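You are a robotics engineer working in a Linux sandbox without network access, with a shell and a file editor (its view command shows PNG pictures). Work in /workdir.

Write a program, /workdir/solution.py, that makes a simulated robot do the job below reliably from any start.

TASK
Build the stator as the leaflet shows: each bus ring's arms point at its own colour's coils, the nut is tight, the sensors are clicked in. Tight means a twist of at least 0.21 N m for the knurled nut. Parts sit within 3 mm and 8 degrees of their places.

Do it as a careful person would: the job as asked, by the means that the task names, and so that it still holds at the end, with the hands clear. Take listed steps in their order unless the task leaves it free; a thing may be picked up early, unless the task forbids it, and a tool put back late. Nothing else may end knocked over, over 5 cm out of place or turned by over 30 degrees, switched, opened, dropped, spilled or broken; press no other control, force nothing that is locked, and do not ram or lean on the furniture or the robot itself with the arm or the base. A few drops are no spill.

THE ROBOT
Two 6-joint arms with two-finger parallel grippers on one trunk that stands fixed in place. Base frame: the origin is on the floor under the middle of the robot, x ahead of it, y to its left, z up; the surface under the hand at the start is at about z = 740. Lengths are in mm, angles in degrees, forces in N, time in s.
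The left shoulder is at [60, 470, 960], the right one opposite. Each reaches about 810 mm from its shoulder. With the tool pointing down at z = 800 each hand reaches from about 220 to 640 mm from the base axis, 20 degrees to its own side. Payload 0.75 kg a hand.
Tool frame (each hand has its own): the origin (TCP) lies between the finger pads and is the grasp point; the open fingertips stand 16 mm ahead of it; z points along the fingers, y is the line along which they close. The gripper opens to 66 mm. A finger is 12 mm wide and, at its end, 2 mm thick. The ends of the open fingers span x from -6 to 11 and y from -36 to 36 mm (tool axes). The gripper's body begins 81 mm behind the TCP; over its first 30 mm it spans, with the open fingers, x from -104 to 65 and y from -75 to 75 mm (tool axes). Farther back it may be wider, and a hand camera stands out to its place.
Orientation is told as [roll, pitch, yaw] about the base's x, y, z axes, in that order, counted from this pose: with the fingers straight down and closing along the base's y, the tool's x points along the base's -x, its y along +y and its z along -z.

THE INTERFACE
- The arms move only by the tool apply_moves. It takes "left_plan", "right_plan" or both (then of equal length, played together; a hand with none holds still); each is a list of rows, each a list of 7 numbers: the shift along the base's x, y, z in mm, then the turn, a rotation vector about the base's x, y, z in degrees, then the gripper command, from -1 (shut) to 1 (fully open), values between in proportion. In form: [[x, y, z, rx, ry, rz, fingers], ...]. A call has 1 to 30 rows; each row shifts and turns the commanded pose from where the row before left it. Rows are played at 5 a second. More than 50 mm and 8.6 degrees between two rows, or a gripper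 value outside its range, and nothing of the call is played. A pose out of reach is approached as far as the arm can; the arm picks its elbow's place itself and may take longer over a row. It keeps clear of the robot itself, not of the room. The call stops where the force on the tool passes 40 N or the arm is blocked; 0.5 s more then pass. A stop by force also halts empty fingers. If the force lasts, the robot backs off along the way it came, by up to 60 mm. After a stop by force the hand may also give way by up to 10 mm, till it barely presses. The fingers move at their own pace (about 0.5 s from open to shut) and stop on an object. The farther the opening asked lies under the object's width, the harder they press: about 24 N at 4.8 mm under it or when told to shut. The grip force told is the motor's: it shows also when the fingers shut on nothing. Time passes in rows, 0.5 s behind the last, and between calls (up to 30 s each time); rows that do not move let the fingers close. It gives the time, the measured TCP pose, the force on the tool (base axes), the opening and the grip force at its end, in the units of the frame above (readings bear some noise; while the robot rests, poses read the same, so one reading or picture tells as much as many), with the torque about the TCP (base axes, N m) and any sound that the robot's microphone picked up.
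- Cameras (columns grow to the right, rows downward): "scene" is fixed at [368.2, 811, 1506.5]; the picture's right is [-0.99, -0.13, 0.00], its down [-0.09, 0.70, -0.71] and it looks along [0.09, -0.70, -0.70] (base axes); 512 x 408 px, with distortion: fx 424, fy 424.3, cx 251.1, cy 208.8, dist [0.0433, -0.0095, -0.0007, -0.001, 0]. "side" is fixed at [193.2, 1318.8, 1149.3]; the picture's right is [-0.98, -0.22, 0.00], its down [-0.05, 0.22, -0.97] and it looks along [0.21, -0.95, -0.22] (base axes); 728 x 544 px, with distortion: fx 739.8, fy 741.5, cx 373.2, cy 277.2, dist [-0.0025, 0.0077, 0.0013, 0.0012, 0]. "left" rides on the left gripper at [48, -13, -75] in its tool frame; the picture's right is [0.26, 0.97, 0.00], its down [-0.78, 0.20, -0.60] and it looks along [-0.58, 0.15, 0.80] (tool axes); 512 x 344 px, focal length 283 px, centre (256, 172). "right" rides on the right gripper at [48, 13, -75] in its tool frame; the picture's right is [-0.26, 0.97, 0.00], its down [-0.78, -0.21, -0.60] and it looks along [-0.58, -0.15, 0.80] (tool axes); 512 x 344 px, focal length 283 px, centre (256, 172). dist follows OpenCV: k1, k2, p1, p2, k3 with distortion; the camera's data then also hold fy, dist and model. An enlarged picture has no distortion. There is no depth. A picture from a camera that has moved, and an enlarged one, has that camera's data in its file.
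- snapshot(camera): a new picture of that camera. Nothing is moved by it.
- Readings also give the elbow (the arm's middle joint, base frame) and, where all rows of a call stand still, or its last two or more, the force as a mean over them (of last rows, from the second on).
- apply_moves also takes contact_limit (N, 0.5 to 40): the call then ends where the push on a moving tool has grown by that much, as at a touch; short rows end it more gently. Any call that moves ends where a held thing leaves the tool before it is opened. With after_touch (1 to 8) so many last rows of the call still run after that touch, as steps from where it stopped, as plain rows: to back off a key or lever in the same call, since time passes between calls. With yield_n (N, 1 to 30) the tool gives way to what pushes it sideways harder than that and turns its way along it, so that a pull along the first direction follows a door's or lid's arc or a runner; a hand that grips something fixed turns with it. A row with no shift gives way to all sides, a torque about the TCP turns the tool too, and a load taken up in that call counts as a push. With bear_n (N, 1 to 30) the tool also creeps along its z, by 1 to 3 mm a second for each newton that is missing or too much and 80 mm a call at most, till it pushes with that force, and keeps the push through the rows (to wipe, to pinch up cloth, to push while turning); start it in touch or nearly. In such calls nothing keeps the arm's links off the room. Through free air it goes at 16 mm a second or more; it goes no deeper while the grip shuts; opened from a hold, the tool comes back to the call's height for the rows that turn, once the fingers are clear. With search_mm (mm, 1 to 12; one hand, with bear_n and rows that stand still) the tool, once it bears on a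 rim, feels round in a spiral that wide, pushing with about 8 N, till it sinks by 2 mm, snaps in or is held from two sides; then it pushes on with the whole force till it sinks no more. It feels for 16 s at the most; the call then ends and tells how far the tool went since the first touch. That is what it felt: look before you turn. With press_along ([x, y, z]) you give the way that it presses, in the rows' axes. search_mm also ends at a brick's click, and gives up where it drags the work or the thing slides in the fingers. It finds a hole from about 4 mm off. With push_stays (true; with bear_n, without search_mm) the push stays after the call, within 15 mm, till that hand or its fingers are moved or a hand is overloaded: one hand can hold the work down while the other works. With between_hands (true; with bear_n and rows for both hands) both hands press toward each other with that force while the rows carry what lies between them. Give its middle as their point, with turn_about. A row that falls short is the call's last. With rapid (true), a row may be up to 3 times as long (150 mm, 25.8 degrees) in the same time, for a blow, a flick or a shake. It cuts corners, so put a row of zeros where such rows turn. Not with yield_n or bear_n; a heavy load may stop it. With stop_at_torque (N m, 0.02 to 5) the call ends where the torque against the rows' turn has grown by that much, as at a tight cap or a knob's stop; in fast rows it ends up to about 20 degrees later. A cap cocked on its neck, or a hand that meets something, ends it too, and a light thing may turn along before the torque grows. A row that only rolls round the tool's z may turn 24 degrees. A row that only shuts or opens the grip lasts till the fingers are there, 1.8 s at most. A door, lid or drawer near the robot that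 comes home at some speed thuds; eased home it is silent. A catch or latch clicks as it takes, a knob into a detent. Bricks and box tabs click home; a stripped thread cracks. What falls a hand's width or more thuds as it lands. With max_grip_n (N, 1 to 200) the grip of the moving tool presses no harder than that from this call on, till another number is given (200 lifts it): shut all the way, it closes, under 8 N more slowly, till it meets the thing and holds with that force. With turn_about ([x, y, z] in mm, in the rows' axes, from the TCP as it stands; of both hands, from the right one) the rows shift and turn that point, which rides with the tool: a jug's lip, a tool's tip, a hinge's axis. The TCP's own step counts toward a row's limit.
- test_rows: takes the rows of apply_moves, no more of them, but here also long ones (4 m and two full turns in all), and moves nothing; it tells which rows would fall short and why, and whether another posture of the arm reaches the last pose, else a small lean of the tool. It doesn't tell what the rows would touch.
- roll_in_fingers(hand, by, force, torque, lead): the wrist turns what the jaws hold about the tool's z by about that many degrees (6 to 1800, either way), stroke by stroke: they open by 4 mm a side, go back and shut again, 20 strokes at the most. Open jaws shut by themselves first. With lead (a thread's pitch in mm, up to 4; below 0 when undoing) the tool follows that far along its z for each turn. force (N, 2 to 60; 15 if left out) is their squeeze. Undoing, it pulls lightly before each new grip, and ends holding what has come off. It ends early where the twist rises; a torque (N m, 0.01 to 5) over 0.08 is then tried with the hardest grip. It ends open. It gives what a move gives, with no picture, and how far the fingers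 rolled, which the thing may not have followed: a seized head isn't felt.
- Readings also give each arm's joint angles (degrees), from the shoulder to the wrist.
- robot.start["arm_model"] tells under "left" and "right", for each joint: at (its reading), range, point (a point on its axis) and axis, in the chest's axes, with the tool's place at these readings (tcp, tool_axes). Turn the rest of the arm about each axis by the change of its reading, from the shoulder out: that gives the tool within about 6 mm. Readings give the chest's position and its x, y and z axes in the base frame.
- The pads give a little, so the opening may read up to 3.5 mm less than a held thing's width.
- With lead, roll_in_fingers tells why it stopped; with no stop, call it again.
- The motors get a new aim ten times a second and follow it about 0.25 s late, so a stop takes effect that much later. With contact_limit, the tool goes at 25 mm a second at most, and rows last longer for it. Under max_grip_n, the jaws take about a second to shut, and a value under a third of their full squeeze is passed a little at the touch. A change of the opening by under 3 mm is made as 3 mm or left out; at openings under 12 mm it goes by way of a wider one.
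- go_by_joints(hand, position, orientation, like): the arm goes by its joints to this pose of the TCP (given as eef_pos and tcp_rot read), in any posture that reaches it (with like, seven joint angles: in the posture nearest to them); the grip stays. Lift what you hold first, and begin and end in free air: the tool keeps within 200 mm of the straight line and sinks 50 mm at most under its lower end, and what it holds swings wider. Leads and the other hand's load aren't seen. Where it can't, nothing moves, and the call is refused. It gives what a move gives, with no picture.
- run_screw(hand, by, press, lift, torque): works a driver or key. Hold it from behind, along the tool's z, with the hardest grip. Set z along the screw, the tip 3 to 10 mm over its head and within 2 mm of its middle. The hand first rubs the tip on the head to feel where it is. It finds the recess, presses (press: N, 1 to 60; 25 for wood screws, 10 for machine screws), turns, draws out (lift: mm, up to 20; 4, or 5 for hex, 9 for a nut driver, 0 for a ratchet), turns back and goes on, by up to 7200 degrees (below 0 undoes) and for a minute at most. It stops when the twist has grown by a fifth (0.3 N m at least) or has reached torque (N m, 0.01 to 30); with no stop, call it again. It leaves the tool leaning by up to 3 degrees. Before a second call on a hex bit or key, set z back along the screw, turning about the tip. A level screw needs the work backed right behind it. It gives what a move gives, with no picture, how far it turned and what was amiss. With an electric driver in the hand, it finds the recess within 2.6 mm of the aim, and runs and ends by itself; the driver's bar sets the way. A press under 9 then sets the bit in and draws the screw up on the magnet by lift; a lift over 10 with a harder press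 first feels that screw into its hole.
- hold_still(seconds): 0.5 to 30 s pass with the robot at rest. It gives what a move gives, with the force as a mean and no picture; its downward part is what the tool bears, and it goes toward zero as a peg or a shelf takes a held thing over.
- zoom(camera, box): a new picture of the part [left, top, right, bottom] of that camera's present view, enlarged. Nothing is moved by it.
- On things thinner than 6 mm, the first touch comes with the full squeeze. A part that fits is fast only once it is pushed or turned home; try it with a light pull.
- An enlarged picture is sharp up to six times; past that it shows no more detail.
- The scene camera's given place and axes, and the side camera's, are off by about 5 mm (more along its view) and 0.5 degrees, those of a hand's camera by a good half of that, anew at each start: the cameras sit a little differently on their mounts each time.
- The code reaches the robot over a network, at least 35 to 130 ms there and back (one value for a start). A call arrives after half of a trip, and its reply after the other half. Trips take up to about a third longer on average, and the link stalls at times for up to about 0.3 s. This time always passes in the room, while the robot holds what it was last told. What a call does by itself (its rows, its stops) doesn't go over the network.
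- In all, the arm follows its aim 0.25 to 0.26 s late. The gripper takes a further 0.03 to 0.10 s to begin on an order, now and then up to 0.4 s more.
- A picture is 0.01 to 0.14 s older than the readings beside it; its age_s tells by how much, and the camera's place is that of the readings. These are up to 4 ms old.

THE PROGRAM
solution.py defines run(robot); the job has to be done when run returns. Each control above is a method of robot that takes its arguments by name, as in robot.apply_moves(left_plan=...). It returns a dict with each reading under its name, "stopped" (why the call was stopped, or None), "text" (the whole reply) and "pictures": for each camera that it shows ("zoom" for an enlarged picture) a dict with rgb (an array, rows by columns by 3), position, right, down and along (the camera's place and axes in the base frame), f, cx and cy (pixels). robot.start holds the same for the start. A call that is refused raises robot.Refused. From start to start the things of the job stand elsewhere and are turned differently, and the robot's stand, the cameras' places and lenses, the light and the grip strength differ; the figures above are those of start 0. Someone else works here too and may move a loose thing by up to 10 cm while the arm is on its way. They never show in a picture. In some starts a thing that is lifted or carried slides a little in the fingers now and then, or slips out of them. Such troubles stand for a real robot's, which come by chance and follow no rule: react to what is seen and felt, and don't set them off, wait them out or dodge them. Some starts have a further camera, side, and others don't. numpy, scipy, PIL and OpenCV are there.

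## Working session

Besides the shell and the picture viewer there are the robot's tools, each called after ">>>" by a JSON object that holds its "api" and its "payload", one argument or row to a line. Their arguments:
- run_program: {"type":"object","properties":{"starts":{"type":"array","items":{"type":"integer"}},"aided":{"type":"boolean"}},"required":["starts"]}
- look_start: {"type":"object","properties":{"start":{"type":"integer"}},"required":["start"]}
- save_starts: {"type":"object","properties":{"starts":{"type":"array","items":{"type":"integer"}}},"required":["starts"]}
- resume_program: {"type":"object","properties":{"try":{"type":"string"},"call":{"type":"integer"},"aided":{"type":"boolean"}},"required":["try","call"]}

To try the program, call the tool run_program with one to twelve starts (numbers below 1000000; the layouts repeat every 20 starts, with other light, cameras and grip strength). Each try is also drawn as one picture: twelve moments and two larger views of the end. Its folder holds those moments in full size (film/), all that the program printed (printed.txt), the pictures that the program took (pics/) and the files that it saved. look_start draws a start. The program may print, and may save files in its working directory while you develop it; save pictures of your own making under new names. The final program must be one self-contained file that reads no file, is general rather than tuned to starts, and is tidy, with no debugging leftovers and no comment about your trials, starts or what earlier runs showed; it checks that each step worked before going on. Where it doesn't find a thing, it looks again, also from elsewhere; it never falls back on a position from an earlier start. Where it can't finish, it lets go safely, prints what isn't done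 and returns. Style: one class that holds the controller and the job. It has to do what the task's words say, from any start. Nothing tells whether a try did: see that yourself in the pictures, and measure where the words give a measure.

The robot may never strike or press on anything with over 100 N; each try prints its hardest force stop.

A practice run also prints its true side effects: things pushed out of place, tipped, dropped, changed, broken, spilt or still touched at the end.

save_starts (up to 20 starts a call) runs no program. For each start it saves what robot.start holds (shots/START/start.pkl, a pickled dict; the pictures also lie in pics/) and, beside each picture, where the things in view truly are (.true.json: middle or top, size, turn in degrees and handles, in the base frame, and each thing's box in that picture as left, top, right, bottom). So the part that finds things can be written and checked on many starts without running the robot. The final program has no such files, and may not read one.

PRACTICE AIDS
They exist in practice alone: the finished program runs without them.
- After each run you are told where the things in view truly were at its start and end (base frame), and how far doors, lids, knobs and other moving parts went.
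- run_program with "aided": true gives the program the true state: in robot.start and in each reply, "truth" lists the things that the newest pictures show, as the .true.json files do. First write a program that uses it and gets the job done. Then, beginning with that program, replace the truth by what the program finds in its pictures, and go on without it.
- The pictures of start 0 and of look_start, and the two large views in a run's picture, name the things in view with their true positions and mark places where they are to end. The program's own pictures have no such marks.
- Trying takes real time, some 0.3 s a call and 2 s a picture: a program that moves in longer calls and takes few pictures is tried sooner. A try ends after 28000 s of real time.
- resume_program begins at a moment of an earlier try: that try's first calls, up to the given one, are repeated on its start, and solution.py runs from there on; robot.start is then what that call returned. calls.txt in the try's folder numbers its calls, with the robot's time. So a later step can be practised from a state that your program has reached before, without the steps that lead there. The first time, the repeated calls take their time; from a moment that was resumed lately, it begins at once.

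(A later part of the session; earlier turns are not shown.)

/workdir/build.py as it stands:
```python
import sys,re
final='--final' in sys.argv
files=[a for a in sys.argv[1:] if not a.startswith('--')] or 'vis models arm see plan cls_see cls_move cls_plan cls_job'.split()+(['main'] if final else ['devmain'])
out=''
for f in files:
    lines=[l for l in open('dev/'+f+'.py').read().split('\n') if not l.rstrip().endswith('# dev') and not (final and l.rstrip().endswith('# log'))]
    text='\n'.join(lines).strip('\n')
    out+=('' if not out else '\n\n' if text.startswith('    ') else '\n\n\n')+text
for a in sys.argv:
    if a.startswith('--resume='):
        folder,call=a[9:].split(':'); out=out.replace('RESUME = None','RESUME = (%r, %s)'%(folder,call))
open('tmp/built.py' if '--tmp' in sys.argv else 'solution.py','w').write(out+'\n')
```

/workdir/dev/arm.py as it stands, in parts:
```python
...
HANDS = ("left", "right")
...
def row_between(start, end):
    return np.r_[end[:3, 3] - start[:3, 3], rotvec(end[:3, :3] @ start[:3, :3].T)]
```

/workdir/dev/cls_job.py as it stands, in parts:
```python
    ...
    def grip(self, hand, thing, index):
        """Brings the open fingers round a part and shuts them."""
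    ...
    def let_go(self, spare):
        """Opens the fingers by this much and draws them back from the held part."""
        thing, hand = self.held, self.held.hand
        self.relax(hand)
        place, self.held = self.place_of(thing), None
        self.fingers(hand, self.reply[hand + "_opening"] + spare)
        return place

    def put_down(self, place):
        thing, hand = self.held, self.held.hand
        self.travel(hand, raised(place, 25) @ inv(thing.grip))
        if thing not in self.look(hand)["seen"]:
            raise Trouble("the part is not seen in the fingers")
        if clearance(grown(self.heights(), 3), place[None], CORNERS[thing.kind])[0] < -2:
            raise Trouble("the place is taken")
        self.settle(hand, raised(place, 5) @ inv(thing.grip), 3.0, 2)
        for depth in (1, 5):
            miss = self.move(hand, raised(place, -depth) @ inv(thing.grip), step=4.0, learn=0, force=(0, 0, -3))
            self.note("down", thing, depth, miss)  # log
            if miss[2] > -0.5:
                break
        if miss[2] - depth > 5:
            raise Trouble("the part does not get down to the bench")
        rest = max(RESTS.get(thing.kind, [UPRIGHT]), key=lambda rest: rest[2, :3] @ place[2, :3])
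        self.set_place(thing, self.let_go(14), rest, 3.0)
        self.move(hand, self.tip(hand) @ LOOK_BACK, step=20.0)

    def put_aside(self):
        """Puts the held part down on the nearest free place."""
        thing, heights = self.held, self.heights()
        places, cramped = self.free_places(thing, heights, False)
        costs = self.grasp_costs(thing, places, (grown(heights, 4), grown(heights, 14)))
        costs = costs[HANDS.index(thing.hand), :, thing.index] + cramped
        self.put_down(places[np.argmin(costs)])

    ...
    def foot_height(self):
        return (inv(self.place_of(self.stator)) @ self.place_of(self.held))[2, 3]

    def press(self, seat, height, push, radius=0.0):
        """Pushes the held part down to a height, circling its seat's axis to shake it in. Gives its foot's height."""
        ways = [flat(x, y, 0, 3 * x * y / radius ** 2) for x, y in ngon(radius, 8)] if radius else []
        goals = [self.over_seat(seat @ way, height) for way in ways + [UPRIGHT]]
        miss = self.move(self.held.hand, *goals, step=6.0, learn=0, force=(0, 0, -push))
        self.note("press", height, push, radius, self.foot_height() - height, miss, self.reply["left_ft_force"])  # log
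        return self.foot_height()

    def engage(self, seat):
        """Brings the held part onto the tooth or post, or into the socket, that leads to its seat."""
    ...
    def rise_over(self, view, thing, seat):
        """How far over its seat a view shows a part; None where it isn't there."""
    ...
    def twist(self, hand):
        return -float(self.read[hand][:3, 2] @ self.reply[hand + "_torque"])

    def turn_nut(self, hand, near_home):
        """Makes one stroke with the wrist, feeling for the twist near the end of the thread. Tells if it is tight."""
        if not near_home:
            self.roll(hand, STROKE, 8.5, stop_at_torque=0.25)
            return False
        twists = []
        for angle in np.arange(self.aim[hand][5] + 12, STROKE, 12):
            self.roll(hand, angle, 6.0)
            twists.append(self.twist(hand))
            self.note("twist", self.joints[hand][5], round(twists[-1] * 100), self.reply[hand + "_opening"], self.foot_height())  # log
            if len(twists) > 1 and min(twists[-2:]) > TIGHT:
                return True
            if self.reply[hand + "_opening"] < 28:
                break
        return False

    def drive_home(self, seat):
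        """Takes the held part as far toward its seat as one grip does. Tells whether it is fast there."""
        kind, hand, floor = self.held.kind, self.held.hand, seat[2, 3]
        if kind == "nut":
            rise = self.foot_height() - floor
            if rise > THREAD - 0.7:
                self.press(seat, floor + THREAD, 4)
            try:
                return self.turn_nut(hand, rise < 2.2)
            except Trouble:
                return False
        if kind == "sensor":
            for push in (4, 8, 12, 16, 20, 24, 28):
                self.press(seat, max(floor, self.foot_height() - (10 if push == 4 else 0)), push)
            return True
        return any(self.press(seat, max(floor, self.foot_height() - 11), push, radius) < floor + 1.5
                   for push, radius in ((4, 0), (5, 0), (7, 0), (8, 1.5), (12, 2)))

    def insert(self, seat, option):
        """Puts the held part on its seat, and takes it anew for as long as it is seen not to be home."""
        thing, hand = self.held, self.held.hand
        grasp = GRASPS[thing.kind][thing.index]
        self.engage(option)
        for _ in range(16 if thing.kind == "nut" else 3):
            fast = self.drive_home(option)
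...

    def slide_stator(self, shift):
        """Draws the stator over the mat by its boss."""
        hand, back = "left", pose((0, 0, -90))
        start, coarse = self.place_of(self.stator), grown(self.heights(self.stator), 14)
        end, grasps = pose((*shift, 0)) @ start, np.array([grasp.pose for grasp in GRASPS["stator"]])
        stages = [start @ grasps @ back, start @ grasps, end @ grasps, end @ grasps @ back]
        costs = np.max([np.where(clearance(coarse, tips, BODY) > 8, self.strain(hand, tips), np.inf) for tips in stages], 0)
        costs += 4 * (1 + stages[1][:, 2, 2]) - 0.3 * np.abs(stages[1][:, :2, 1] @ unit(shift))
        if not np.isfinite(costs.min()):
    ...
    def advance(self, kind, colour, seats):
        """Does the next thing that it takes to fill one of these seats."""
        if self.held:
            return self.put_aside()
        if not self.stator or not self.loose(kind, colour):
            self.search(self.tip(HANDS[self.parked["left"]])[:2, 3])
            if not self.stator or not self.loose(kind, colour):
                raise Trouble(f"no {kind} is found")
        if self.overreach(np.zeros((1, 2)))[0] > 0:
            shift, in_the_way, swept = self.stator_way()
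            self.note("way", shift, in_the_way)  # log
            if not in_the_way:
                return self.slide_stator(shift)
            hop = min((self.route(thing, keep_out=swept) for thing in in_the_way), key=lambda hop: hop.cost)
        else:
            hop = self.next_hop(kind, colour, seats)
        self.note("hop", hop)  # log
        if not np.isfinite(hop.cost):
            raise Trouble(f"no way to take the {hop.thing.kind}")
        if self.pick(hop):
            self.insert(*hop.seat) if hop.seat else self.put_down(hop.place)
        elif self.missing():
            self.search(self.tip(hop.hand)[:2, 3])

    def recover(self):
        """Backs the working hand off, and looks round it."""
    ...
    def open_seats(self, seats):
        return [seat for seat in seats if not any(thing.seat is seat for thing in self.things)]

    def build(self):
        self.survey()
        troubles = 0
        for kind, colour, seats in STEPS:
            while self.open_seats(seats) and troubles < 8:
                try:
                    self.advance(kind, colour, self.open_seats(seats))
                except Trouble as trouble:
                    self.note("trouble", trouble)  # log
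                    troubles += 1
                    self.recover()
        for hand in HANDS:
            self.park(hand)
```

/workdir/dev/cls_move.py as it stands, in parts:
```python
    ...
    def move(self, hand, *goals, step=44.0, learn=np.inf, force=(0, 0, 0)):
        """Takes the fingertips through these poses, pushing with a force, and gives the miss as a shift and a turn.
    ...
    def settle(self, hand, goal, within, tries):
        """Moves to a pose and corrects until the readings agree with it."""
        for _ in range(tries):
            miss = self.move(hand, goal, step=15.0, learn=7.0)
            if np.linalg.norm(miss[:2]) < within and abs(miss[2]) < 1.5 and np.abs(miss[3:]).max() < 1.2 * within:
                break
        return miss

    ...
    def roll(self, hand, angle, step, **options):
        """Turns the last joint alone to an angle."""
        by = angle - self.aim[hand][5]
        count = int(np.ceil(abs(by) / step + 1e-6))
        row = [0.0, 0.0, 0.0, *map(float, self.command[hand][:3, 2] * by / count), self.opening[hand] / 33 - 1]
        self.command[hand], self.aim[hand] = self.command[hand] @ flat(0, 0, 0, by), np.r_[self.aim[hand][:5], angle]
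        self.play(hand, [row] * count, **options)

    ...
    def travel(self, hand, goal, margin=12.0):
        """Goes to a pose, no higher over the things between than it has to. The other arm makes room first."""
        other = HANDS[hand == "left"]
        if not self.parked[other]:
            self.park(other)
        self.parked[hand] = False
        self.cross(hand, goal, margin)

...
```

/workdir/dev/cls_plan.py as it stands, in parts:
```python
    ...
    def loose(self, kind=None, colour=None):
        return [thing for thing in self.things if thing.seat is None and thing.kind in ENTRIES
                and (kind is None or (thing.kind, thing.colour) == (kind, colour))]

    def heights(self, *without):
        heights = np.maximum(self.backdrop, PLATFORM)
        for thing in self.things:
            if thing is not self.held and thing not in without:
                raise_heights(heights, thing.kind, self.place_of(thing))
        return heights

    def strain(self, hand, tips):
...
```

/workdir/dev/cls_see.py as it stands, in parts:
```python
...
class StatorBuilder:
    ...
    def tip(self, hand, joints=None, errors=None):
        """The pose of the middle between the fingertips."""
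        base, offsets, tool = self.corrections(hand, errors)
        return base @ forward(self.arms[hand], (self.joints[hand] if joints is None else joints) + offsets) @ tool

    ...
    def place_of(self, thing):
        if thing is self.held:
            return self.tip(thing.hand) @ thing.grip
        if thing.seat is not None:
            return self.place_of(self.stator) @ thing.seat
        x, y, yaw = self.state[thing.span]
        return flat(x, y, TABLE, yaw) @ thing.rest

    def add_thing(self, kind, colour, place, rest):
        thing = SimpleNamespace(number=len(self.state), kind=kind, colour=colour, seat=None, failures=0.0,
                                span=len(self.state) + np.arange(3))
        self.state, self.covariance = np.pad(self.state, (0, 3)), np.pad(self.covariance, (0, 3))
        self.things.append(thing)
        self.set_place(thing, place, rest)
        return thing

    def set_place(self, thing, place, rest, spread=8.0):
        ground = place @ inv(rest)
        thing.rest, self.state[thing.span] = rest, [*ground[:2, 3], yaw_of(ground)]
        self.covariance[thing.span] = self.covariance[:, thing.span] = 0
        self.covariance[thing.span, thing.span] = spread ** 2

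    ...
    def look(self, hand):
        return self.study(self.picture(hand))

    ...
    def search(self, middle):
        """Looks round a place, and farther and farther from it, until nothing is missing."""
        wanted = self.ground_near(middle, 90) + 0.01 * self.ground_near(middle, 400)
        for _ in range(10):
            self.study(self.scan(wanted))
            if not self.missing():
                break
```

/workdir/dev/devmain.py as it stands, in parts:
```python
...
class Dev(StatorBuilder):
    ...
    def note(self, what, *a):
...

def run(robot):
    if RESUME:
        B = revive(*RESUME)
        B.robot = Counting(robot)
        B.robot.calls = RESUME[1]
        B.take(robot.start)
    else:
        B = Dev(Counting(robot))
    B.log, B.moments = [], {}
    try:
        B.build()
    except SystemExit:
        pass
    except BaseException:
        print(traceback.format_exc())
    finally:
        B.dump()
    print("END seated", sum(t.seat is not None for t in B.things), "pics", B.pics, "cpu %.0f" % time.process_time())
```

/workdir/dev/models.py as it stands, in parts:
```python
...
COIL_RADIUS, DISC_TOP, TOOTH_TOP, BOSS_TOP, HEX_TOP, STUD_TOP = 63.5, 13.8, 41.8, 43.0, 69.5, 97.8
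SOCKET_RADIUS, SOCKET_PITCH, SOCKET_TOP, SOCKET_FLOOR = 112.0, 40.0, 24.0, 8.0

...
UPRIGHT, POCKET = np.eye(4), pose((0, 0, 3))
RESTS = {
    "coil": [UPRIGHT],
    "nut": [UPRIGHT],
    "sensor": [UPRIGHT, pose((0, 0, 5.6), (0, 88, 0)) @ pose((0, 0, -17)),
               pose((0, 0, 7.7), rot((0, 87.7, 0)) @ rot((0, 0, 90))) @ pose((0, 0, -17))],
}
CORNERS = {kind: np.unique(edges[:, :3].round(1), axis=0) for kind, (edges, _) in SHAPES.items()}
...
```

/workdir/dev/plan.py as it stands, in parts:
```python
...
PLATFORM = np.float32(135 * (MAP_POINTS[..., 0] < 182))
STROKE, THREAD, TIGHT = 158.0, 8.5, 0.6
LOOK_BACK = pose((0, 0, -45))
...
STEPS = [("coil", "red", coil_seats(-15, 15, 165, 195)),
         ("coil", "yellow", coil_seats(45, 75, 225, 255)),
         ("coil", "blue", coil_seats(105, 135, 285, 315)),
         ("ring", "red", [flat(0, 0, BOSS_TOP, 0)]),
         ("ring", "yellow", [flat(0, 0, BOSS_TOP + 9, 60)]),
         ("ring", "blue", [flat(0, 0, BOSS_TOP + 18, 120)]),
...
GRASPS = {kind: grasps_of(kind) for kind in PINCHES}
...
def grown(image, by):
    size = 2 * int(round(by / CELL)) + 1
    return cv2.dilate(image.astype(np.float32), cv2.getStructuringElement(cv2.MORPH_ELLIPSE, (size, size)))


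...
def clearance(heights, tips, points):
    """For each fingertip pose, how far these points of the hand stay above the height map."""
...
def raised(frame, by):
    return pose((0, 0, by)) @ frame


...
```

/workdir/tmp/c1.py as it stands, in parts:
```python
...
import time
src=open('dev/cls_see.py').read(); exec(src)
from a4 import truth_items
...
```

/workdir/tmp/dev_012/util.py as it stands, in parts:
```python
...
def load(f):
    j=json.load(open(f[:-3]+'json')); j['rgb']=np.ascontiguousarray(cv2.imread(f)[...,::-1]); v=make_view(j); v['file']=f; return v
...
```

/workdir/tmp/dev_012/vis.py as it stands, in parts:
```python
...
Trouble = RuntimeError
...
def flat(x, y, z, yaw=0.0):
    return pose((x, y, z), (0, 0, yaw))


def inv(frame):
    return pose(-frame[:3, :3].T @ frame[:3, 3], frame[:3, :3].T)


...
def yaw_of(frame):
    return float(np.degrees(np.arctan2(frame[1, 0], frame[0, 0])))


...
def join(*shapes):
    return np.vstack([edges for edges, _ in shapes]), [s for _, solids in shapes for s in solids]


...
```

```bash
cd /workdir; grep "press\|TROUBLE\|EXTRA" runs/021_start1/printed.txt | awk '{printf "%s:%s/%s/%s=%s  ", $1,$3,$4,$5,$6; if(NR%8==0)print ""}' | head -14; echo; grep "nut#4\|twist" runs/021_start1/printed.txt | grep -v "sight" | head -52 | cut -c1-110 | awk '/twist/{printf "%s(%s) ", $4,$3; next}{print}'
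```

```text
103.0:38.8/5/0=-3.7  104.2:24.1/4/0=-4.2  105.2:13.8/5/0=0.0  156.1:38.8/5/0=-4.3  157.3:23.5/4/0=-4.4  158.3:13.8/5/0=-0.3  203.4:38.8/5/0=-4.7  204.6:23.1/4/0=-4.0  
205.6:13.8/5/0=-0.1  227.9:38.8/5/0=-4.2  229.1:23.6/4/0=-2.5  230.1:13.8/5/0=0.2  250.1:38.8/5/0=-2.7  251.3:25.1/4/0=-1.3  252.5:13.8/5/0=-0.4  272.3:38.8/5/0=-2.7  
273.5:25.1/4/0=-1.3  274.7:13.8/5/0=0.2  320.9:38.8/5/0=-3.0  322.1:24.8/4/0=-2.7  323.1:13.8/5/0=0.2  349.1:38.8/5/0=-5.5  350.4:22.3/4/0=-4.2  351.4:13.8/5/0=-0.3  
383.3:38.8/5/0=-2.6  384.5:25.2/4/0=-3.3  385.5:13.8/5/0=-0.2  441.1:38.8/5/0=-3.9  442.3:23.9/4/0=-3.9  443.3:13.8/5/0=-0.2  491.6:38.8/5/0=-3.8  492.8:24.0/4/0=-2.3  
493.8:13.8/5/0=-0.6  518.8:66.5/5/0=-3.2  520.0:52.3/4/0=-2.9  521.0:43.0/5/0=-0.1  572.8:66.5/5/0=-2.2  574.0:53.3/4/0=-0.7  604.3:66.5/5/0=-3.2  605.3:61.0/4/0=0.1  
654.2:94.8/5/0=-6.6  655.5:77.2/4/0=-6.3  703.1:94.8/5/0=-6.8  703.9:86.5/4/0.0=-0.6  724.5:86.5/4/0.0=-1.0  864.6:the/fingers/did=not  875.8:no/nut/is=found  882.2:no/nut/is=found  
890.6:no/nut/is=found  896.9:no/nut/is=found  903.3:no/nut/is=found  910.9:no/nut/is=found  916.0:no/nut/is=found  
 658.4 HOP nut#4 [552. -71. 740.] right cost 1.39 grasp 113 32 tilt 20 -> (array([320.,   0., 740.]), 'up 1.0'
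 672.2     shut right nut#4 32 30.7 [ 1.8  0.6  0.8 -0.1  0.2  0.1]
 675.7     grip 79 nut#4 0.81 82 [-0.5 -1.2  0.2  0.6 -0.5  0. ]
 678.4     down nut#4 1 [-0.9 -0.2  1.4 -0.3  0.   0.2]
 681.6 HOP nut#4 [319.  -0. 740.] left cost 0.04 grasp 5 32 tilt 0 -> ('seat', array([ 0.,  0., 78.]))
 695.1     shut left nut#4 32 30.7 [ 0.4 -0.3 -0.1 -0.   0.2 -0.2]
 699.2     grip 81 nut#4 0.60 91 [ 0.1  1.2  1.5  3.6  0.  -0.3]
 702.0     aligned nut#4 [-0.3  0.2 -0.1  0.3  0.3 -0.1]
 713.9     seated 82 nut#4 0.66 125 [ 0.  -0.1  7.9  0.6 -0.   0.3] 0.85
 719.7     shut left nut#4 32 30.7 [ 1.  -0.1  1.7  0.1  0.3 -0.1]
 734.4     seated 83 nut#4 0.70 115 [ 0.  -0.1  6.9  0.5 -0.2  0. ] 0.86
 738.0     shut left nut#4 32 30.7 [ 0.8 -0.1  0.7 -0.1 -0.1  0. ]
 752.1     seated 84 nut#4 0.70 116 [ 0.  -0.1  5.6  0.5 -0.   0. ] 0.87
 757.6     shut left nut#4 32 30.7 [-0.2  0.1 -1.1 -0.2  0.2  0.1]
 772.0     seated 85 nut#4 0.64 117 [-0.  -0.1  4.8  0.5 -0.1  0.1] 0.86
 776.0     shut left nut#4 32 30.7 [-1.1  0.1  1.2 -0.2 -0.3 -0.5]
 790.0     seated 86 nut#4 0.60 120 [-0.1 -0.2  3.7  0.6  0.2  0.1] 0.87
 793.6     shut left nut#4 32 30.7 [-0.5 -0.  -0.6 -0.1 -0.1  0.1]
 807.8     seated 87 nut#4 0.58 117 [-0.1 -0.3  2.6  0.5  0.2  0.2] 0.86
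 813.3     shut left nut#4 32 30.7 [-0.4  0.1  1.4 -0.2 -0.3 -0.1]
 827.1     seated 88 nut#4 0.52 119 [-0.  -0.2  1.6  0.3  0.7  0.2] 0.85
 830.8     shut left nut#4 32 30.7 [-1.6  0.   1.3 -0.  -0.1  0. ]
9(-146.0) 9(-134.0) 6(-121.7) 13(-110.2) 10(-98.2) 15(-86.2) 20(-74.7) 18(-62.4) 17(-50.5) 16(-38.7) 30(-26.8) 31(-14.9) 29(-2.9) 34(8.9) 33(20.6) 37(32.2) 33(44.8) 13(57.9) -6(71.2)  859.0     seated 89 nut#4 0.65 56 [ 0.1  0.2  0.7 -0.2 -0.2 -0.1] 0.87
```

```bash
cd /workdir; python3 - <<'E'
s=open('dev/cls_job.py').read()
a=s.index("    def turn_nut("); b=s.index("    def slide_stator")
s=s[:a]+'''    def turn_nut(self, hand, near_home):
        """Makes one stroke with the wrist, feeling for the twist near the end of the thread. Tells if it is tight."""
        if not near_home:
            self.roll(hand, STROKE, 8.5, stop_at_torque=0.25)
            return False
        twists, width = [0.0] * 3, self.reply[hand + "_opening"]
        for angle in np.arange(self.aim[hand][5] + 10, STROKE, 10):
            self.roll(hand, angle, 5.0)
            self.note("twist", self.joints[hand][5], round(self.twist(hand) * 100), self.reply[hand + "_opening"], self.foot_height())  # log
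            if self.reply[hand + "_opening"] < width - 0.6:
                return np.mean(twists[-3:]) > TIGHT - 0.03
            twists.append(self.twist(hand))
            if np.mean(twists[-3:]) > TIGHT:
                return True
        return False

    def drive_home(self, seat):
        """Takes the held part as far toward its seat as one grip does. Tells whether it is fast there."""
        kind, hand, floor = self.held.kind, self.held.hand, seat[2, 3]
        if kind == "nut":
            rise = self.foot_height() - floor
            if rise > THREAD - 0.7:
                self.press(seat, floor + THREAD, 4)
            return self.turn_nut(hand, rise < 2.2)
        if kind == "sensor":
            for push in (3, 4, 8, 12, 16, 20, 24, 28):
                self.press(seat, max(floor, self.foot_height() - (8 if push < 5 else 0)), push)
            return True
        for push, radius in ((4, 0), (5, 0), (7, 0), (8, 1.5), (12, 2)):
            if self.press(seat, max(floor, self.foot_height() - 11), push, radius) < floor + 1.5:
                break
        return True

    def push_home(self):
        """Drives the held part on, lets go of it and looks how far it has got."""
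        thing, hand, (_, option) = self.held, self.held.hand, self.held.goal
        try:
            thing.fast = self.drive_home(option)
        except Trouble as trouble:
            self.note("stopped", trouble)  # log
            thing.fast = False
        rise = self.foot_height() - option[2, 3]
        self.let_go(12 if thing.kind == "nut" else 7)
        thing.seat = raised(option, rise)
        self.move(hand, raised(self.tip(hand), 35), step=20.0)
        if thing.kind == "nut" and not thing.fast:
            self.roll(hand, -STROKE, 23.0)
        self.review(thing)

    def review(self, thing):
        seat, option = thing.goal
        self.things.remove(thing)
        view = self.look("left")
        rise = self.rise_over(view, thing, option) if self.stator in view["seen"] else None
        if rise is None:
            raise Trouble(f"the {thing.kind} is not seen on its seat")
        self.things.append(thing)
        thing.seat = raised(option, rise)
        if thing.fast and rise < (2.4 if thing.kind != "sensor" else 12):
            thing.seat, thing.goal = seat, None

    def insert(self, seat, option):
        self.engage(option)
        self.held.goal = seat, option
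        self.push_home()

    def retake(self, thing):
        """Grips a part anew that is on its way to its seat, and drives it on."""
        hand, grasp = "left", GRASPS[thing.kind][thing.index]
        if thing.kind == "nut":
            thing.seat = thing.seat @ flat(0, 0, 0, yaw_of(inv(self.place_of(thing)) @ self.tip(hand) @ inv(grasp.pose)))
        self.opening[hand] = grasp.width + (11 if thing.kind == "nut" else 7)
        above = raised(self.place_of(thing) @ grasp.pose, 18)
        if np.linalg.norm(row_between(self.tip(hand), above)[:3]) > 30:
            self.travel(hand, raised(above, 20))
            self.look(hand)
        self.move(hand, above, step=20.0)
        self.grip(hand, thing, thing.index)
        thing.seat = None
        self.push_home()

'''+s[b:]
a=s.index("    def put_down("); b=s.index("    def put_aside")
s=s[:a]+'''    def put_down(self, place):
        """Lowers the held part until the bench takes it, and lets go."""
        thing, hand = self.held, self.held.hand
        self.travel(hand, raised(place, 25) @ inv(thing.grip))
        seen = thing in self.look(hand)["seen"]
        if clearance(grown(self.heights(), 3), place[None], CORNERS[thing.kind])[0] < -2:
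            raise Trouble("the place is taken")
        self.settle(hand, raised(place, 5) @ inv(thing.grip), 3.0, 2)
        for depth in (1, 5):
            miss = self.move(hand, raised(place, -depth) @ inv(thing.grip), step=4.0, learn=0, force=(0, 0, -3))
            self.note("down", thing, depth, miss)  # log
            if miss[2] > -0.5:
                break
        if seen and miss[2] - depth > 8:
            raise Trouble("the part does not get down to the bench")
        rest = max(RESTS.get(thing.kind, [UPRIGHT]), key=lambda rest: rest[2, :3] @ place[2, :3])
        self.set_place(thing, self.let_go(14), rest, 3.0)
        self.move(hand, self.tip(hand) @ LOOK_BACK, step=20.0)
        if not seen:
            self.things.remove(thing)
            self.search(place[:2, 3])

'''+s[b:]
s=s.replace('''        if not self.stator or not self.loose(kind, colour):
            self.search(self.tip(HANDS''','''        for thing in self.things:
            if thing.goal:
                return self.retake(thing)
        if not self.stator or not self.loose(kind, colour):
            self.search(self.tip(HANDS''')
s=s.replace('''        troubles = 0
        for kind, colour, seats in STEPS:
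            while self.open_seats(seats) and troubles < 8:
                try:
''','''        troubles = moves = 0
        for kind, colour, seats in STEPS:
            while self.open_seats(seats) and troubles < 8 and moves < 130:
                moves += 1
                try:
''')
s=s.replace('''                    troubles += 1
                    self.recover()
''','''                    troubles += 1
                    try:
                        self.recover()
                    except Trouble as trouble:
                        self.note("trouble", trouble)  # log
''')
open('dev/cls_job.py','w').write(s)
s=open('dev/plan.py').read()
s=s.replace('158.0, 8.5, 0.6','158.0, 8.5, 0.31')
open('dev/plan.py','w').write(s)
s=open('dev/models.py').read()
s=s.replace('112.0, 40.0, 24.0, 8.0','112.0, 40.0, 24.0, 6.0')
open('dev/models.py','w').write(s)
s=open('dev/cls_see.py').read()
s=s.replace('seat=None, failures=0.0,\n                                span','seat=None, goal=None,\n                                failures=0.0, span')
open('dev/cls_see.py','w').write(s)
s=open('dev/devmain.py').read()
s=s.replace('''def run(robot):
''','''def run(robot):
    import sys, io
    real, sys.stdout = sys.stdout, io.StringIO()
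    try:
        go(robot)
    finally:
        text, sys.stdout = sys.stdout.getvalue(), real
        open("out.txt", "w").write(text)
        lines = text.split("\\n")
        print("\\n".join([l[:110] for l in lines if "TROUBLE" in l][:4] + [l[:200] for l in lines[-6:] if not l[:6].strip()[:1].isdigit()]))


def go(robot):
''')
open('dev/devmain.py','w').write(s)
E
python3 build.py; python3 -c "import solution"; python3 - <<'E'
import json,glob,numpy as np
for n in range(20):
    f=glob.glob(f'/workdir/shots/{n}/pics/*scene.true.json')
    T=json.load(open(f[0])); T=T if isinstance(T,list) else T.get('things',T)
    s=[t for t in T if 'stator' in str(t.get('name',t))][0]
    m=s.get('middle'); a=np.radians(s.get('turn',s.get('turned',0)))
    c=np.array(m[:2])-18*np.array([np.sin(a),-np.cos(a)])
    print(n,c.round(),round(np.hypot(c[0]-60,c[1]-470)),round(np.degrees(a)),end=' | ')
E
```

```text
Traceback (most recent call last):
  File "<stdin>", line 7, in <module>
TypeError: 'NoneType' object is not subscriptable
```

```bash
cd /workdir; ls; ls dev runs tmp; wc -l dev/*.py solution.py
```

```text
build.py
dev
pics
runs
shots
solution.py
start0
tmp
dev:
arm.py
base0.py
cls_job.py
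cls_move.py
cls_plan.py
cls_see.py
ctl0.py
devmain.py
exp1.py
exp2.py
exp3.py
exp4.py
exp5.py
exp6.py
exp7.py
kin.py
models.py
partsp.py
pfit.py
plan.py
see.py
statorp.py
util.py
vis.py

runs:
002_start0
003_start0
004_start15
005_start1
006_start1
007_start12
008_start1
008_start10
008_start15
009_start1
010_start0
010_start1
010_start2
010_start3
010_start4
010_start5
010_start6
010_start7
010_start8
010_start9
011_start1
012_start1
013_start1
014_start1
015_start1
016_start1
017_start1
018_start1
019_start1
020_start1
021_start1

tmp:
a1.py
a2.py
a3.py
a4.py
a5.py
a6.py
b1.py
c1.py
c2.py
cal1.pkl
cal10.pkl
cal15.pkl
d1.py
d2.py
d3.py
dev_012
e1.py
lay.py
leaf.png
leaf.py
m0.png
m1.png
mont.py
mt.py
o.txt
o0.txt
o1.txt
o10.txt
o15.txt
o2.txt
o3.txt
o4.txt
o5.txt
o6.txt
o7.txt
o8.txt
o9.txt
parts.png
sol_012.py
sp.pkl
t1.py
t2.py
t3.py
t4.py
t5.py
t6.py
t7.py
t8.py
t9.py
top.py
v.png
v0.png
v1.png
v10.png
v15.png
v2.png
v4.png
v5.png
v7.png
v8.png
    68 dev/arm.py
    40 dev/base0.py
   318 dev/cls_job.py
   124 dev/cls_move.py
   122 dev/cls_plan.py
   396 dev/cls_see.py
    82 dev/ctl0.py
   134 dev/devmain.py
    41 dev/exp1.py
    29 dev/exp2.py
    19 dev/exp3.py
    17 dev/exp4.py
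    18 dev/exp5.py
    86 dev/exp6.py
    43 dev/exp7.py
    23 dev/kin.py
    91 dev/models.py
    24 dev/partsp.py
    36 dev/pfit.py
   106 dev/plan.py
    57 dev/see.py
    20 dev/statorp.py
    23 dev/util.py
   293 dev/vis.py
  1713 solution.py
  3923 total
```

```bash
cd /workdir; cat dev/cls_job.py
```

```text
    # ---- Handling parts

    def pick(self, hop):
        """Takes a part as planned. Tells whether it did; it doesn't where a close look changes the plan."""
        thing, hand, grasp = hop.thing, hop.hand, GRASPS[hop.thing.kind][hop.index]
        planned = self.place_of(thing)
        self.opening[hand] = min(grasp.width + 14, 66)
        self.travel(hand, planned @ grasp.pose @ LOOK_BACK)
        seen = self.look(hand)["seen"]
        if thing not in self.things:
            return False
        if thing not in seen:
            self.things.remove(thing)
            raise Trouble(f"no {thing.kind} where one was seen")
        change = offset(planned, self.place_of(thing))
        if np.linalg.norm(change[:3]) > 12 or np.linalg.norm(change[3:]) > 12:
            return False
        goal = self.place_of(thing) @ grasp.pose
        if np.linalg.norm(row_between(self.tip(hand), goal @ LOOK_BACK)[:3]) > 5:
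            self.move(hand, goal @ pose((0, 0, -35)))
        thing.failures = thing.failures + 1.0 * (np.arange(len(GRASPS[thing.kind])) == hop.index)
        self.grip(hand, thing, hop.index)
        self.move(hand, raised(self.tip(hand), 25), step=20.0)
        return True

    def grip(self, hand, thing, index):
        """Brings the open fingers round a part and shuts them."""
        grasp = GRASPS[thing.kind][index]
        goal = self.place_of(thing) @ grasp.pose
        if np.linalg.norm(self.settle(hand, goal, 1.5, 4)[:3]) > 4.5:
            raise Trouble("the fingers did not get round the part")
        self.relax(hand)
        width = self.fingers(hand, 0)
        self.note("shut", hand, thing, grasp.width, width, offset(goal, self.tip(hand)))  # log
        if not 0.68 * grasp.width < width < grasp.width + 3:
            raise Trouble("the grip missed")
        slide = offset(goal, self.tip(hand))[:3] * [1, 0, 1]
        thing.hand, thing.index, thing.grip, thing.failures = hand, index, inv(grasp.pose @ pose(slide)), 0.0
        self.held = thing

    def let_go(self, spare):
        """Opens the fingers by this much and draws them back from the held part."""
        thing, hand = self.held, self.held.hand
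        self.relax(hand)
        place, self.held = self.place_of(thing), None
        self.fingers(hand, self.reply[hand + "_opening"] + spare)
        return place

    def put_down(self, place):
        """Lowers the held part until the bench takes it, and lets go."""
        thing, hand = self.held, self.held.hand
        self.travel(hand, raised(place, 25) @ inv(thing.grip))
        seen = thing in self.look(hand)["seen"]
        if clearance(grown(self.heights(), 3), place[None], CORNERS[thing.kind])[0] < -2:
            raise Trouble("the place is taken")
        self.settle(hand, raised(place, 5) @ inv(thing.grip), 3.0, 2)
        for depth in (1, 5):
            miss = self.move(hand, raised(place, -depth) @ inv(thing.grip), step=4.0, learn=0, force=(0, 0, -3))
            self.note("down", thing, depth, miss)  # log
            if miss[2] > -0.5:
                break
        if seen and miss[2] - depth > 8:
            raise Trouble("the part does not get down to the bench")
        rest = max(RESTS.get(thing.kind, [UPRIGHT]), key=lambda rest: rest[2, :3] @ place[2, :3])
        self.set_place(thing, self.let_go(14), rest, 3.0)
        self.move(hand, self.tip(hand) @ LOOK_BACK, step=20.0)
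        if not seen:
            self.things.remove(thing)
            self.search(place[:2, 3])

    def put_aside(self):
        """Puts the held part down on the nearest free place."""
        thing, heights = self.held, self.heights()
        places, cramped = self.free_places(thing, heights, False)
        costs = self.grasp_costs(thing, places, (grown(heights, 4), grown(heights, 14)))
        costs = costs[HANDS.index(thing.hand), :, thing.index] + cramped
        self.put_down(places[np.argmin(costs)])

    def over_seat(self, seat, height):
        """The fingertips' pose that holds the part over its seat, its foot at this height of the stator."""
        return self.place_of(self.stator) @ raised(seat, height - seat[2, 3]) @ inv(self.held.grip)

    def foot_height(self):
        return (inv(self.place_of(self.stator)) @ self.place_of(self.held))[2, 3]

    def press(self, seat, height, push, radius=0.0):
        """Pushes the held part down to a height, circling its seat's axis to shake it in. Gives its foot's height."""
        ways = [flat(x, y, 0, 3 * x * y / radius ** 2) for x, y in ngon(radius, 8)] if radius else []
        goals = [self.over_seat(seat @ way, height) for way in ways + [UPRIGHT]]
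        miss = self.move(self.held.hand, *goals, step=6.0, learn=0, force=(0, 0, -push))
        self.note("press", height, push, radius, self.foot_height() - height, miss, self.reply["left_ft_force"])  # log
        return self.foot_height()

    def engage(self, seat):
        """Brings the held part onto the tooth or post, or into the socket, that leads to its seat."""
        thing, hand, entry = self.held, self.held.hand, ENTRIES[self.held.kind]
        self.travel(hand, self.over_seat(seat, (STUD_TOP if thing.kind == "ring" else entry) + 14), 10.0)
        if thing.kind == "ring":
            self.look(hand)
            self.settle(hand, self.over_seat(seat, STUD_TOP + 5), 2.5, 2)
            self.move(hand, self.over_seat(seat, entry + 10), step=10.0, learn=4.0)
        for _ in range(4):
            seen = self.look(hand)["seen"]
            if thing not in seen or self.stator not in seen:
                raise Trouble("the part or the stator is not seen")
            miss = self.settle(hand, self.over_seat(seat, entry + 3.5), 1.0, 4)
            self.note("aligned", thing, miss)  # log
            if any(self.press(seat, entry - 3, 5, radius) < entry - 4.2 for radius in (0, 1.5, 2.5, 3.5)):
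                return
            self.move(hand, self.over_seat(seat, entry + 9), step=8.0, learn=0)
        raise Trouble(f"the {thing.kind} does not go on")

    def rise_over(self, view, thing, seat):
        """How far over its seat a view shows a part; None where it isn't there."""
        stator = inv(self.camera(view)) @ self.place_of(self.stator)
        blockers = moved(stator, self.shape_of(self.stator))[1][12:] if thing.kind in ("coil", "sensor") else ()
        fits = [fit_edges(view, SHAPES[thing.kind], stator @ raised(seat, rise), [0.5, 0.5, 3, 0.7, 0.7, 2], blockers,
                          widths=(3, 2, 1.4, 1, 0.7, 0.7))
                for rise in np.arange(0, ENTRIES[thing.kind] - seat[2, 3] + 4, 3)]
        fit = max(fits, key=lambda one: one["match"] + 0.05 * (one is fits[0]))
        change, (_, inside, _, _) = offset(stator @ seat, fit["pose"]), appearance(view, thing.kind, fit["pose"])
        filled = sum(inside[colour] for colour in ([thing.colour] if thing.colour else LOOKS[thing.kind][0]))
        self.note("seated", view, thing, fit, change, filled)  # log
        if (fit["match"] > GOOD_MATCH[thing.kind] and filled > 0.35 * FILL[thing.kind]
                and np.hypot(*change[:2]) < 3 and np.abs(change[3:]).max() < 8):
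            return change[2]

    def twist(self, hand):
        return -float(self.read[hand][:3, 2] @ self.reply[hand + "_torque"])

    def turn_nut(self, hand, near_home):
        """Makes one stroke with the wrist, feeling for the twist near the end of the thread. Tells if it is tight."""
        if not near_home:
            self.roll(hand, STROKE, 8.5, stop_at_torque=0.25)
            return False
        twists, width = [0.0] * 3, self.reply[hand + "_opening"]
        for angle in np.arange(self.aim[hand][5] + 10, STROKE, 10):
            self.roll(hand, angle, 5.0)
            self.note("twist", self.joints[hand][5], round(self.twist(hand) * 100), self.reply[hand + "_opening"], self.foot_height())  # log
            if self.reply[hand + "_opening"] < width - 0.6:
                return np.mean(twists[-3:]) > TIGHT - 0.03
            twists.append(self.twist(hand))
            if np.mean(twists[-3:]) > TIGHT:
                return True
        return False

    def drive_home(self, seat):
        """Takes the held part as far toward its seat as one grip does. Tells whether it is fast there."""
        kind, hand, floor = self.held.kind, self.held.hand, seat[2, 3]
        if kind == "nut":
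            rise = self.foot_height() - floor
            if rise > THREAD - 0.7:
                self.press(seat, floor + THREAD, 4)
            return self.turn_nut(hand, rise < 2.2)
        if kind == "sensor":
            for push in (3, 4, 8, 12, 16, 20, 24, 28):
                self.press(seat, max(floor, self.foot_height() - (8 if push < 5 else 0)), push)
            return True
        for push, radius in ((4, 0), (5, 0), (7, 0), (8, 1.5), (12, 2)):
            if self.press(seat, max(floor, self.foot_height() - 11), push, radius) < floor + 1.5:
                break
        return True

    def push_home(self):
        """Drives the held part on, lets go of it and looks how far it has got."""
        thing, hand, (_, option) = self.held, self.held.hand, self.held.goal
        try:
            thing.fast = self.drive_home(option)
        except Trouble as trouble:
            self.note("stopped", trouble)  # log
            thing.fast = False
        rise = self.foot_height() - option[2, 3]
        self.let_go(12 if thing.kind == "nut" else 7)
        thing.seat = raised(option, rise)
        self.move(hand, raised(self.tip(hand), 35), step=20.0)
        if thing.kind == "nut" and not thing.fast:
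            self.roll(hand, -STROKE, 23.0)
        self.review(thing)

    def review(self, thing):
        seat, option = thing.goal
        self.things.remove(thing)
        view = self.look("left")
        rise = self.rise_over(view, thing, option) if self.stator in view["seen"] else None
        if rise is None:
            raise Trouble(f"the {thing.kind} is not seen on its seat")
        self.things.append(thing)
        thing.seat = raised(option, rise)
        if thing.fast and rise < (2.4 if thing.kind != "sensor" else 12):
            thing.seat, thing.goal = seat, None

    def insert(self, seat, option):
        self.engage(option)
        self.held.goal = seat, option
        self.push_home()

    def retake(self, thing):
        """Grips a part anew that is on its way to its seat, and drives it on."""
        hand, grasp = "left", GRASPS[thing.kind][thing.index]
        if thing.kind == "nut":
            thing.seat = thing.seat @ flat(0, 0, 0, yaw_of(inv(self.place_of(thing)) @ self.tip(hand) @ inv(grasp.pose)))
        self.opening[hand] = grasp.width + (11 if thing.kind == "nut" else 7)
        above = raised(self.place_of(thing) @ grasp.pose, 18)
        if np.linalg.norm(row_between(self.tip(hand), above)[:3]) > 30:
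            self.travel(hand, raised(above, 20))
            self.look(hand)
        self.move(hand, above, step=20.0)
        self.grip(hand, thing, thing.index)
        thing.seat = None
        self.push_home()

    def slide_stator(self, shift):
        """Draws the stator over the mat by its boss."""
        hand, back = "left", pose((0, 0, -90))
        start, coarse = self.place_of(self.stator), grown(self.heights(self.stator), 14)
        end, grasps = pose((*shift, 0)) @ start, np.array([grasp.pose for grasp in GRASPS["stator"]])
        stages = [start @ grasps @ back, start @ grasps, end @ grasps, end @ grasps @ back]
        costs = np.max([np.where(clearance(coarse, tips, BODY) > 8, self.strain(hand, tips), np.inf) for tips in stages], 0)
        costs += 4 * (1 + stages[1][:, 2, 2]) - 0.3 * np.abs(stages[1][:, :2, 1] @ unit(shift))
        if not np.isfinite(costs.min()):
            raise Trouble("the stator is out of reach")
        grasp = grasps[np.argmin(costs)]
        self.opening[hand] = 56.0
        self.travel(hand, start @ grasp @ back)
        if self.stator not in self.look(hand)["seen"]:
            raise Trouble("the stator is not seen")
        start = self.place_of(self.stator)
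        self.settle(hand, start @ grasp @ pose((0, 0, -75)), 2.5, 2)
        if np.linalg.norm(self.settle(hand, start @ grasp, 2.5, 2)[:3]) > 6 or not 26 < self.fingers(hand, 0) < 35:
            raise Trouble("the grip on the stator missed")
        first = self.tip(hand)
        try:
            for beyond in (20, 30):
                self.move(hand, pose((*(shift + beyond * unit(shift)), 0)) @ first, step=9.0, learn=0)
                self.note("drag", shift, row_between(first, self.tip(hand)), self.reply["left_ft_force"])  # log
                if (self.tip(hand) - first)[:2, 3] @ unit(shift) > np.linalg.norm(shift) - 6:
                    break
        finally:
            self.relax(hand)
            self.set_place(self.stator, self.tip(hand) @ inv(first) @ start, UPRIGHT, 4.0)
            self.fingers(hand, 56)
            self.move(hand, self.tip(hand) @ back, step=20.0)
        if self.stator not in self.look(hand)["seen"]:
            raise Trouble("the stator is not seen")

    # ---- The job

    def next_hop(self, kind, colour, seats):
        parts = self.loose(kind, colour)
        hop = min((self.route(part, seats, direct=True) for part in parts), key=lambda hop: hop.cost)
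        if hop.cost > 1.6:
            hop = min((self.route(part, seats) for part in parts), key=lambda hop: hop.cost)
        if np.isfinite(hop.cost):
            return hop
        others = sorted((thing for thing in self.loose() if thing is not parts[0]),
                        key=lambda thing: np.linalg.norm((self.place_of(thing) - self.place_of(parts[0]))[:2, 3]))
        near = np.linalg.norm(MAP_POINTS - self.place_of(parts[0])[:2, 3], axis=2) < 130
        return min((self.route(thing, keep_out=near) for thing in others[:2] + parts[:1]), key=lambda hop: hop.cost)

    def advance(self, kind, colour, seats):
        """Does the next thing that it takes to fill one of these seats."""
        if self.held:
            return self.put_aside()
        for thing in self.things:
            if thing.goal:
                return self.retake(thing)
        if not self.stator or not self.loose(kind, colour):
            self.search(self.tip(HANDS[self.parked["left"]])[:2, 3])
            if not self.stator or not self.loose(kind, colour):
                raise Trouble(f"no {kind} is found")
        if self.overreach(np.zeros((1, 2)))[0] > 0:
            shift, in_the_way, swept = self.stator_way()
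            self.note("way", shift, in_the_way)  # log
            if not in_the_way:
                return self.slide_stator(shift)
            hop = min((self.route(thing, keep_out=swept) for thing in in_the_way), key=lambda hop: hop.cost)
        else:
            hop = self.next_hop(kind, colour, seats)
        self.note("hop", hop)  # log
        if not np.isfinite(hop.cost):
            raise Trouble(f"no way to take the {hop.thing.kind}")
        if self.pick(hop):
            self.insert(*hop.seat) if hop.seat else self.put_down(hop.place)
        elif self.missing():
            self.search(self.tip(hop.hand)[:2, 3])

    def recover(self):
        """Backs the working hand off, and looks round it."""
        hand = HANDS[self.parked["left"]]
        if self.held and self.reply[hand + "_opening"] < 0.55 * GRASPS[self.held.kind][self.held.index].width:
            self.things.remove(self.held)
            self.held = None
        if not self.held:
            self.fingers(hand, max(self.opening[hand], self.reply[hand + "_opening"] + 8))
        self.move(hand, raised(self.tip(hand), 45), step=20.0)
        if not self.held:
            self.search(self.tip(hand)[:2, 3])

    def open_seats(self, seats):
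        return [seat for seat in seats if not any(thing.seat is seat for thing in self.things)]

    def build(self):
        self.survey()
        troubles = moves = 0
        for kind, colour, seats in STEPS:
            while self.open_seats(seats) and troubles < 8 and moves < 130:
                moves += 1
                try:
                    self.advance(kind, colour, self.open_seats(seats))
                except Trouble as trouble:
                    self.note("trouble", trouble)  # log
                    troubles += 1
                    try:
                        self.recover()
                    except Trouble as trouble:
                        self.note("trouble", trouble)  # log
        for hand in HANDS:
            self.park(hand)
```

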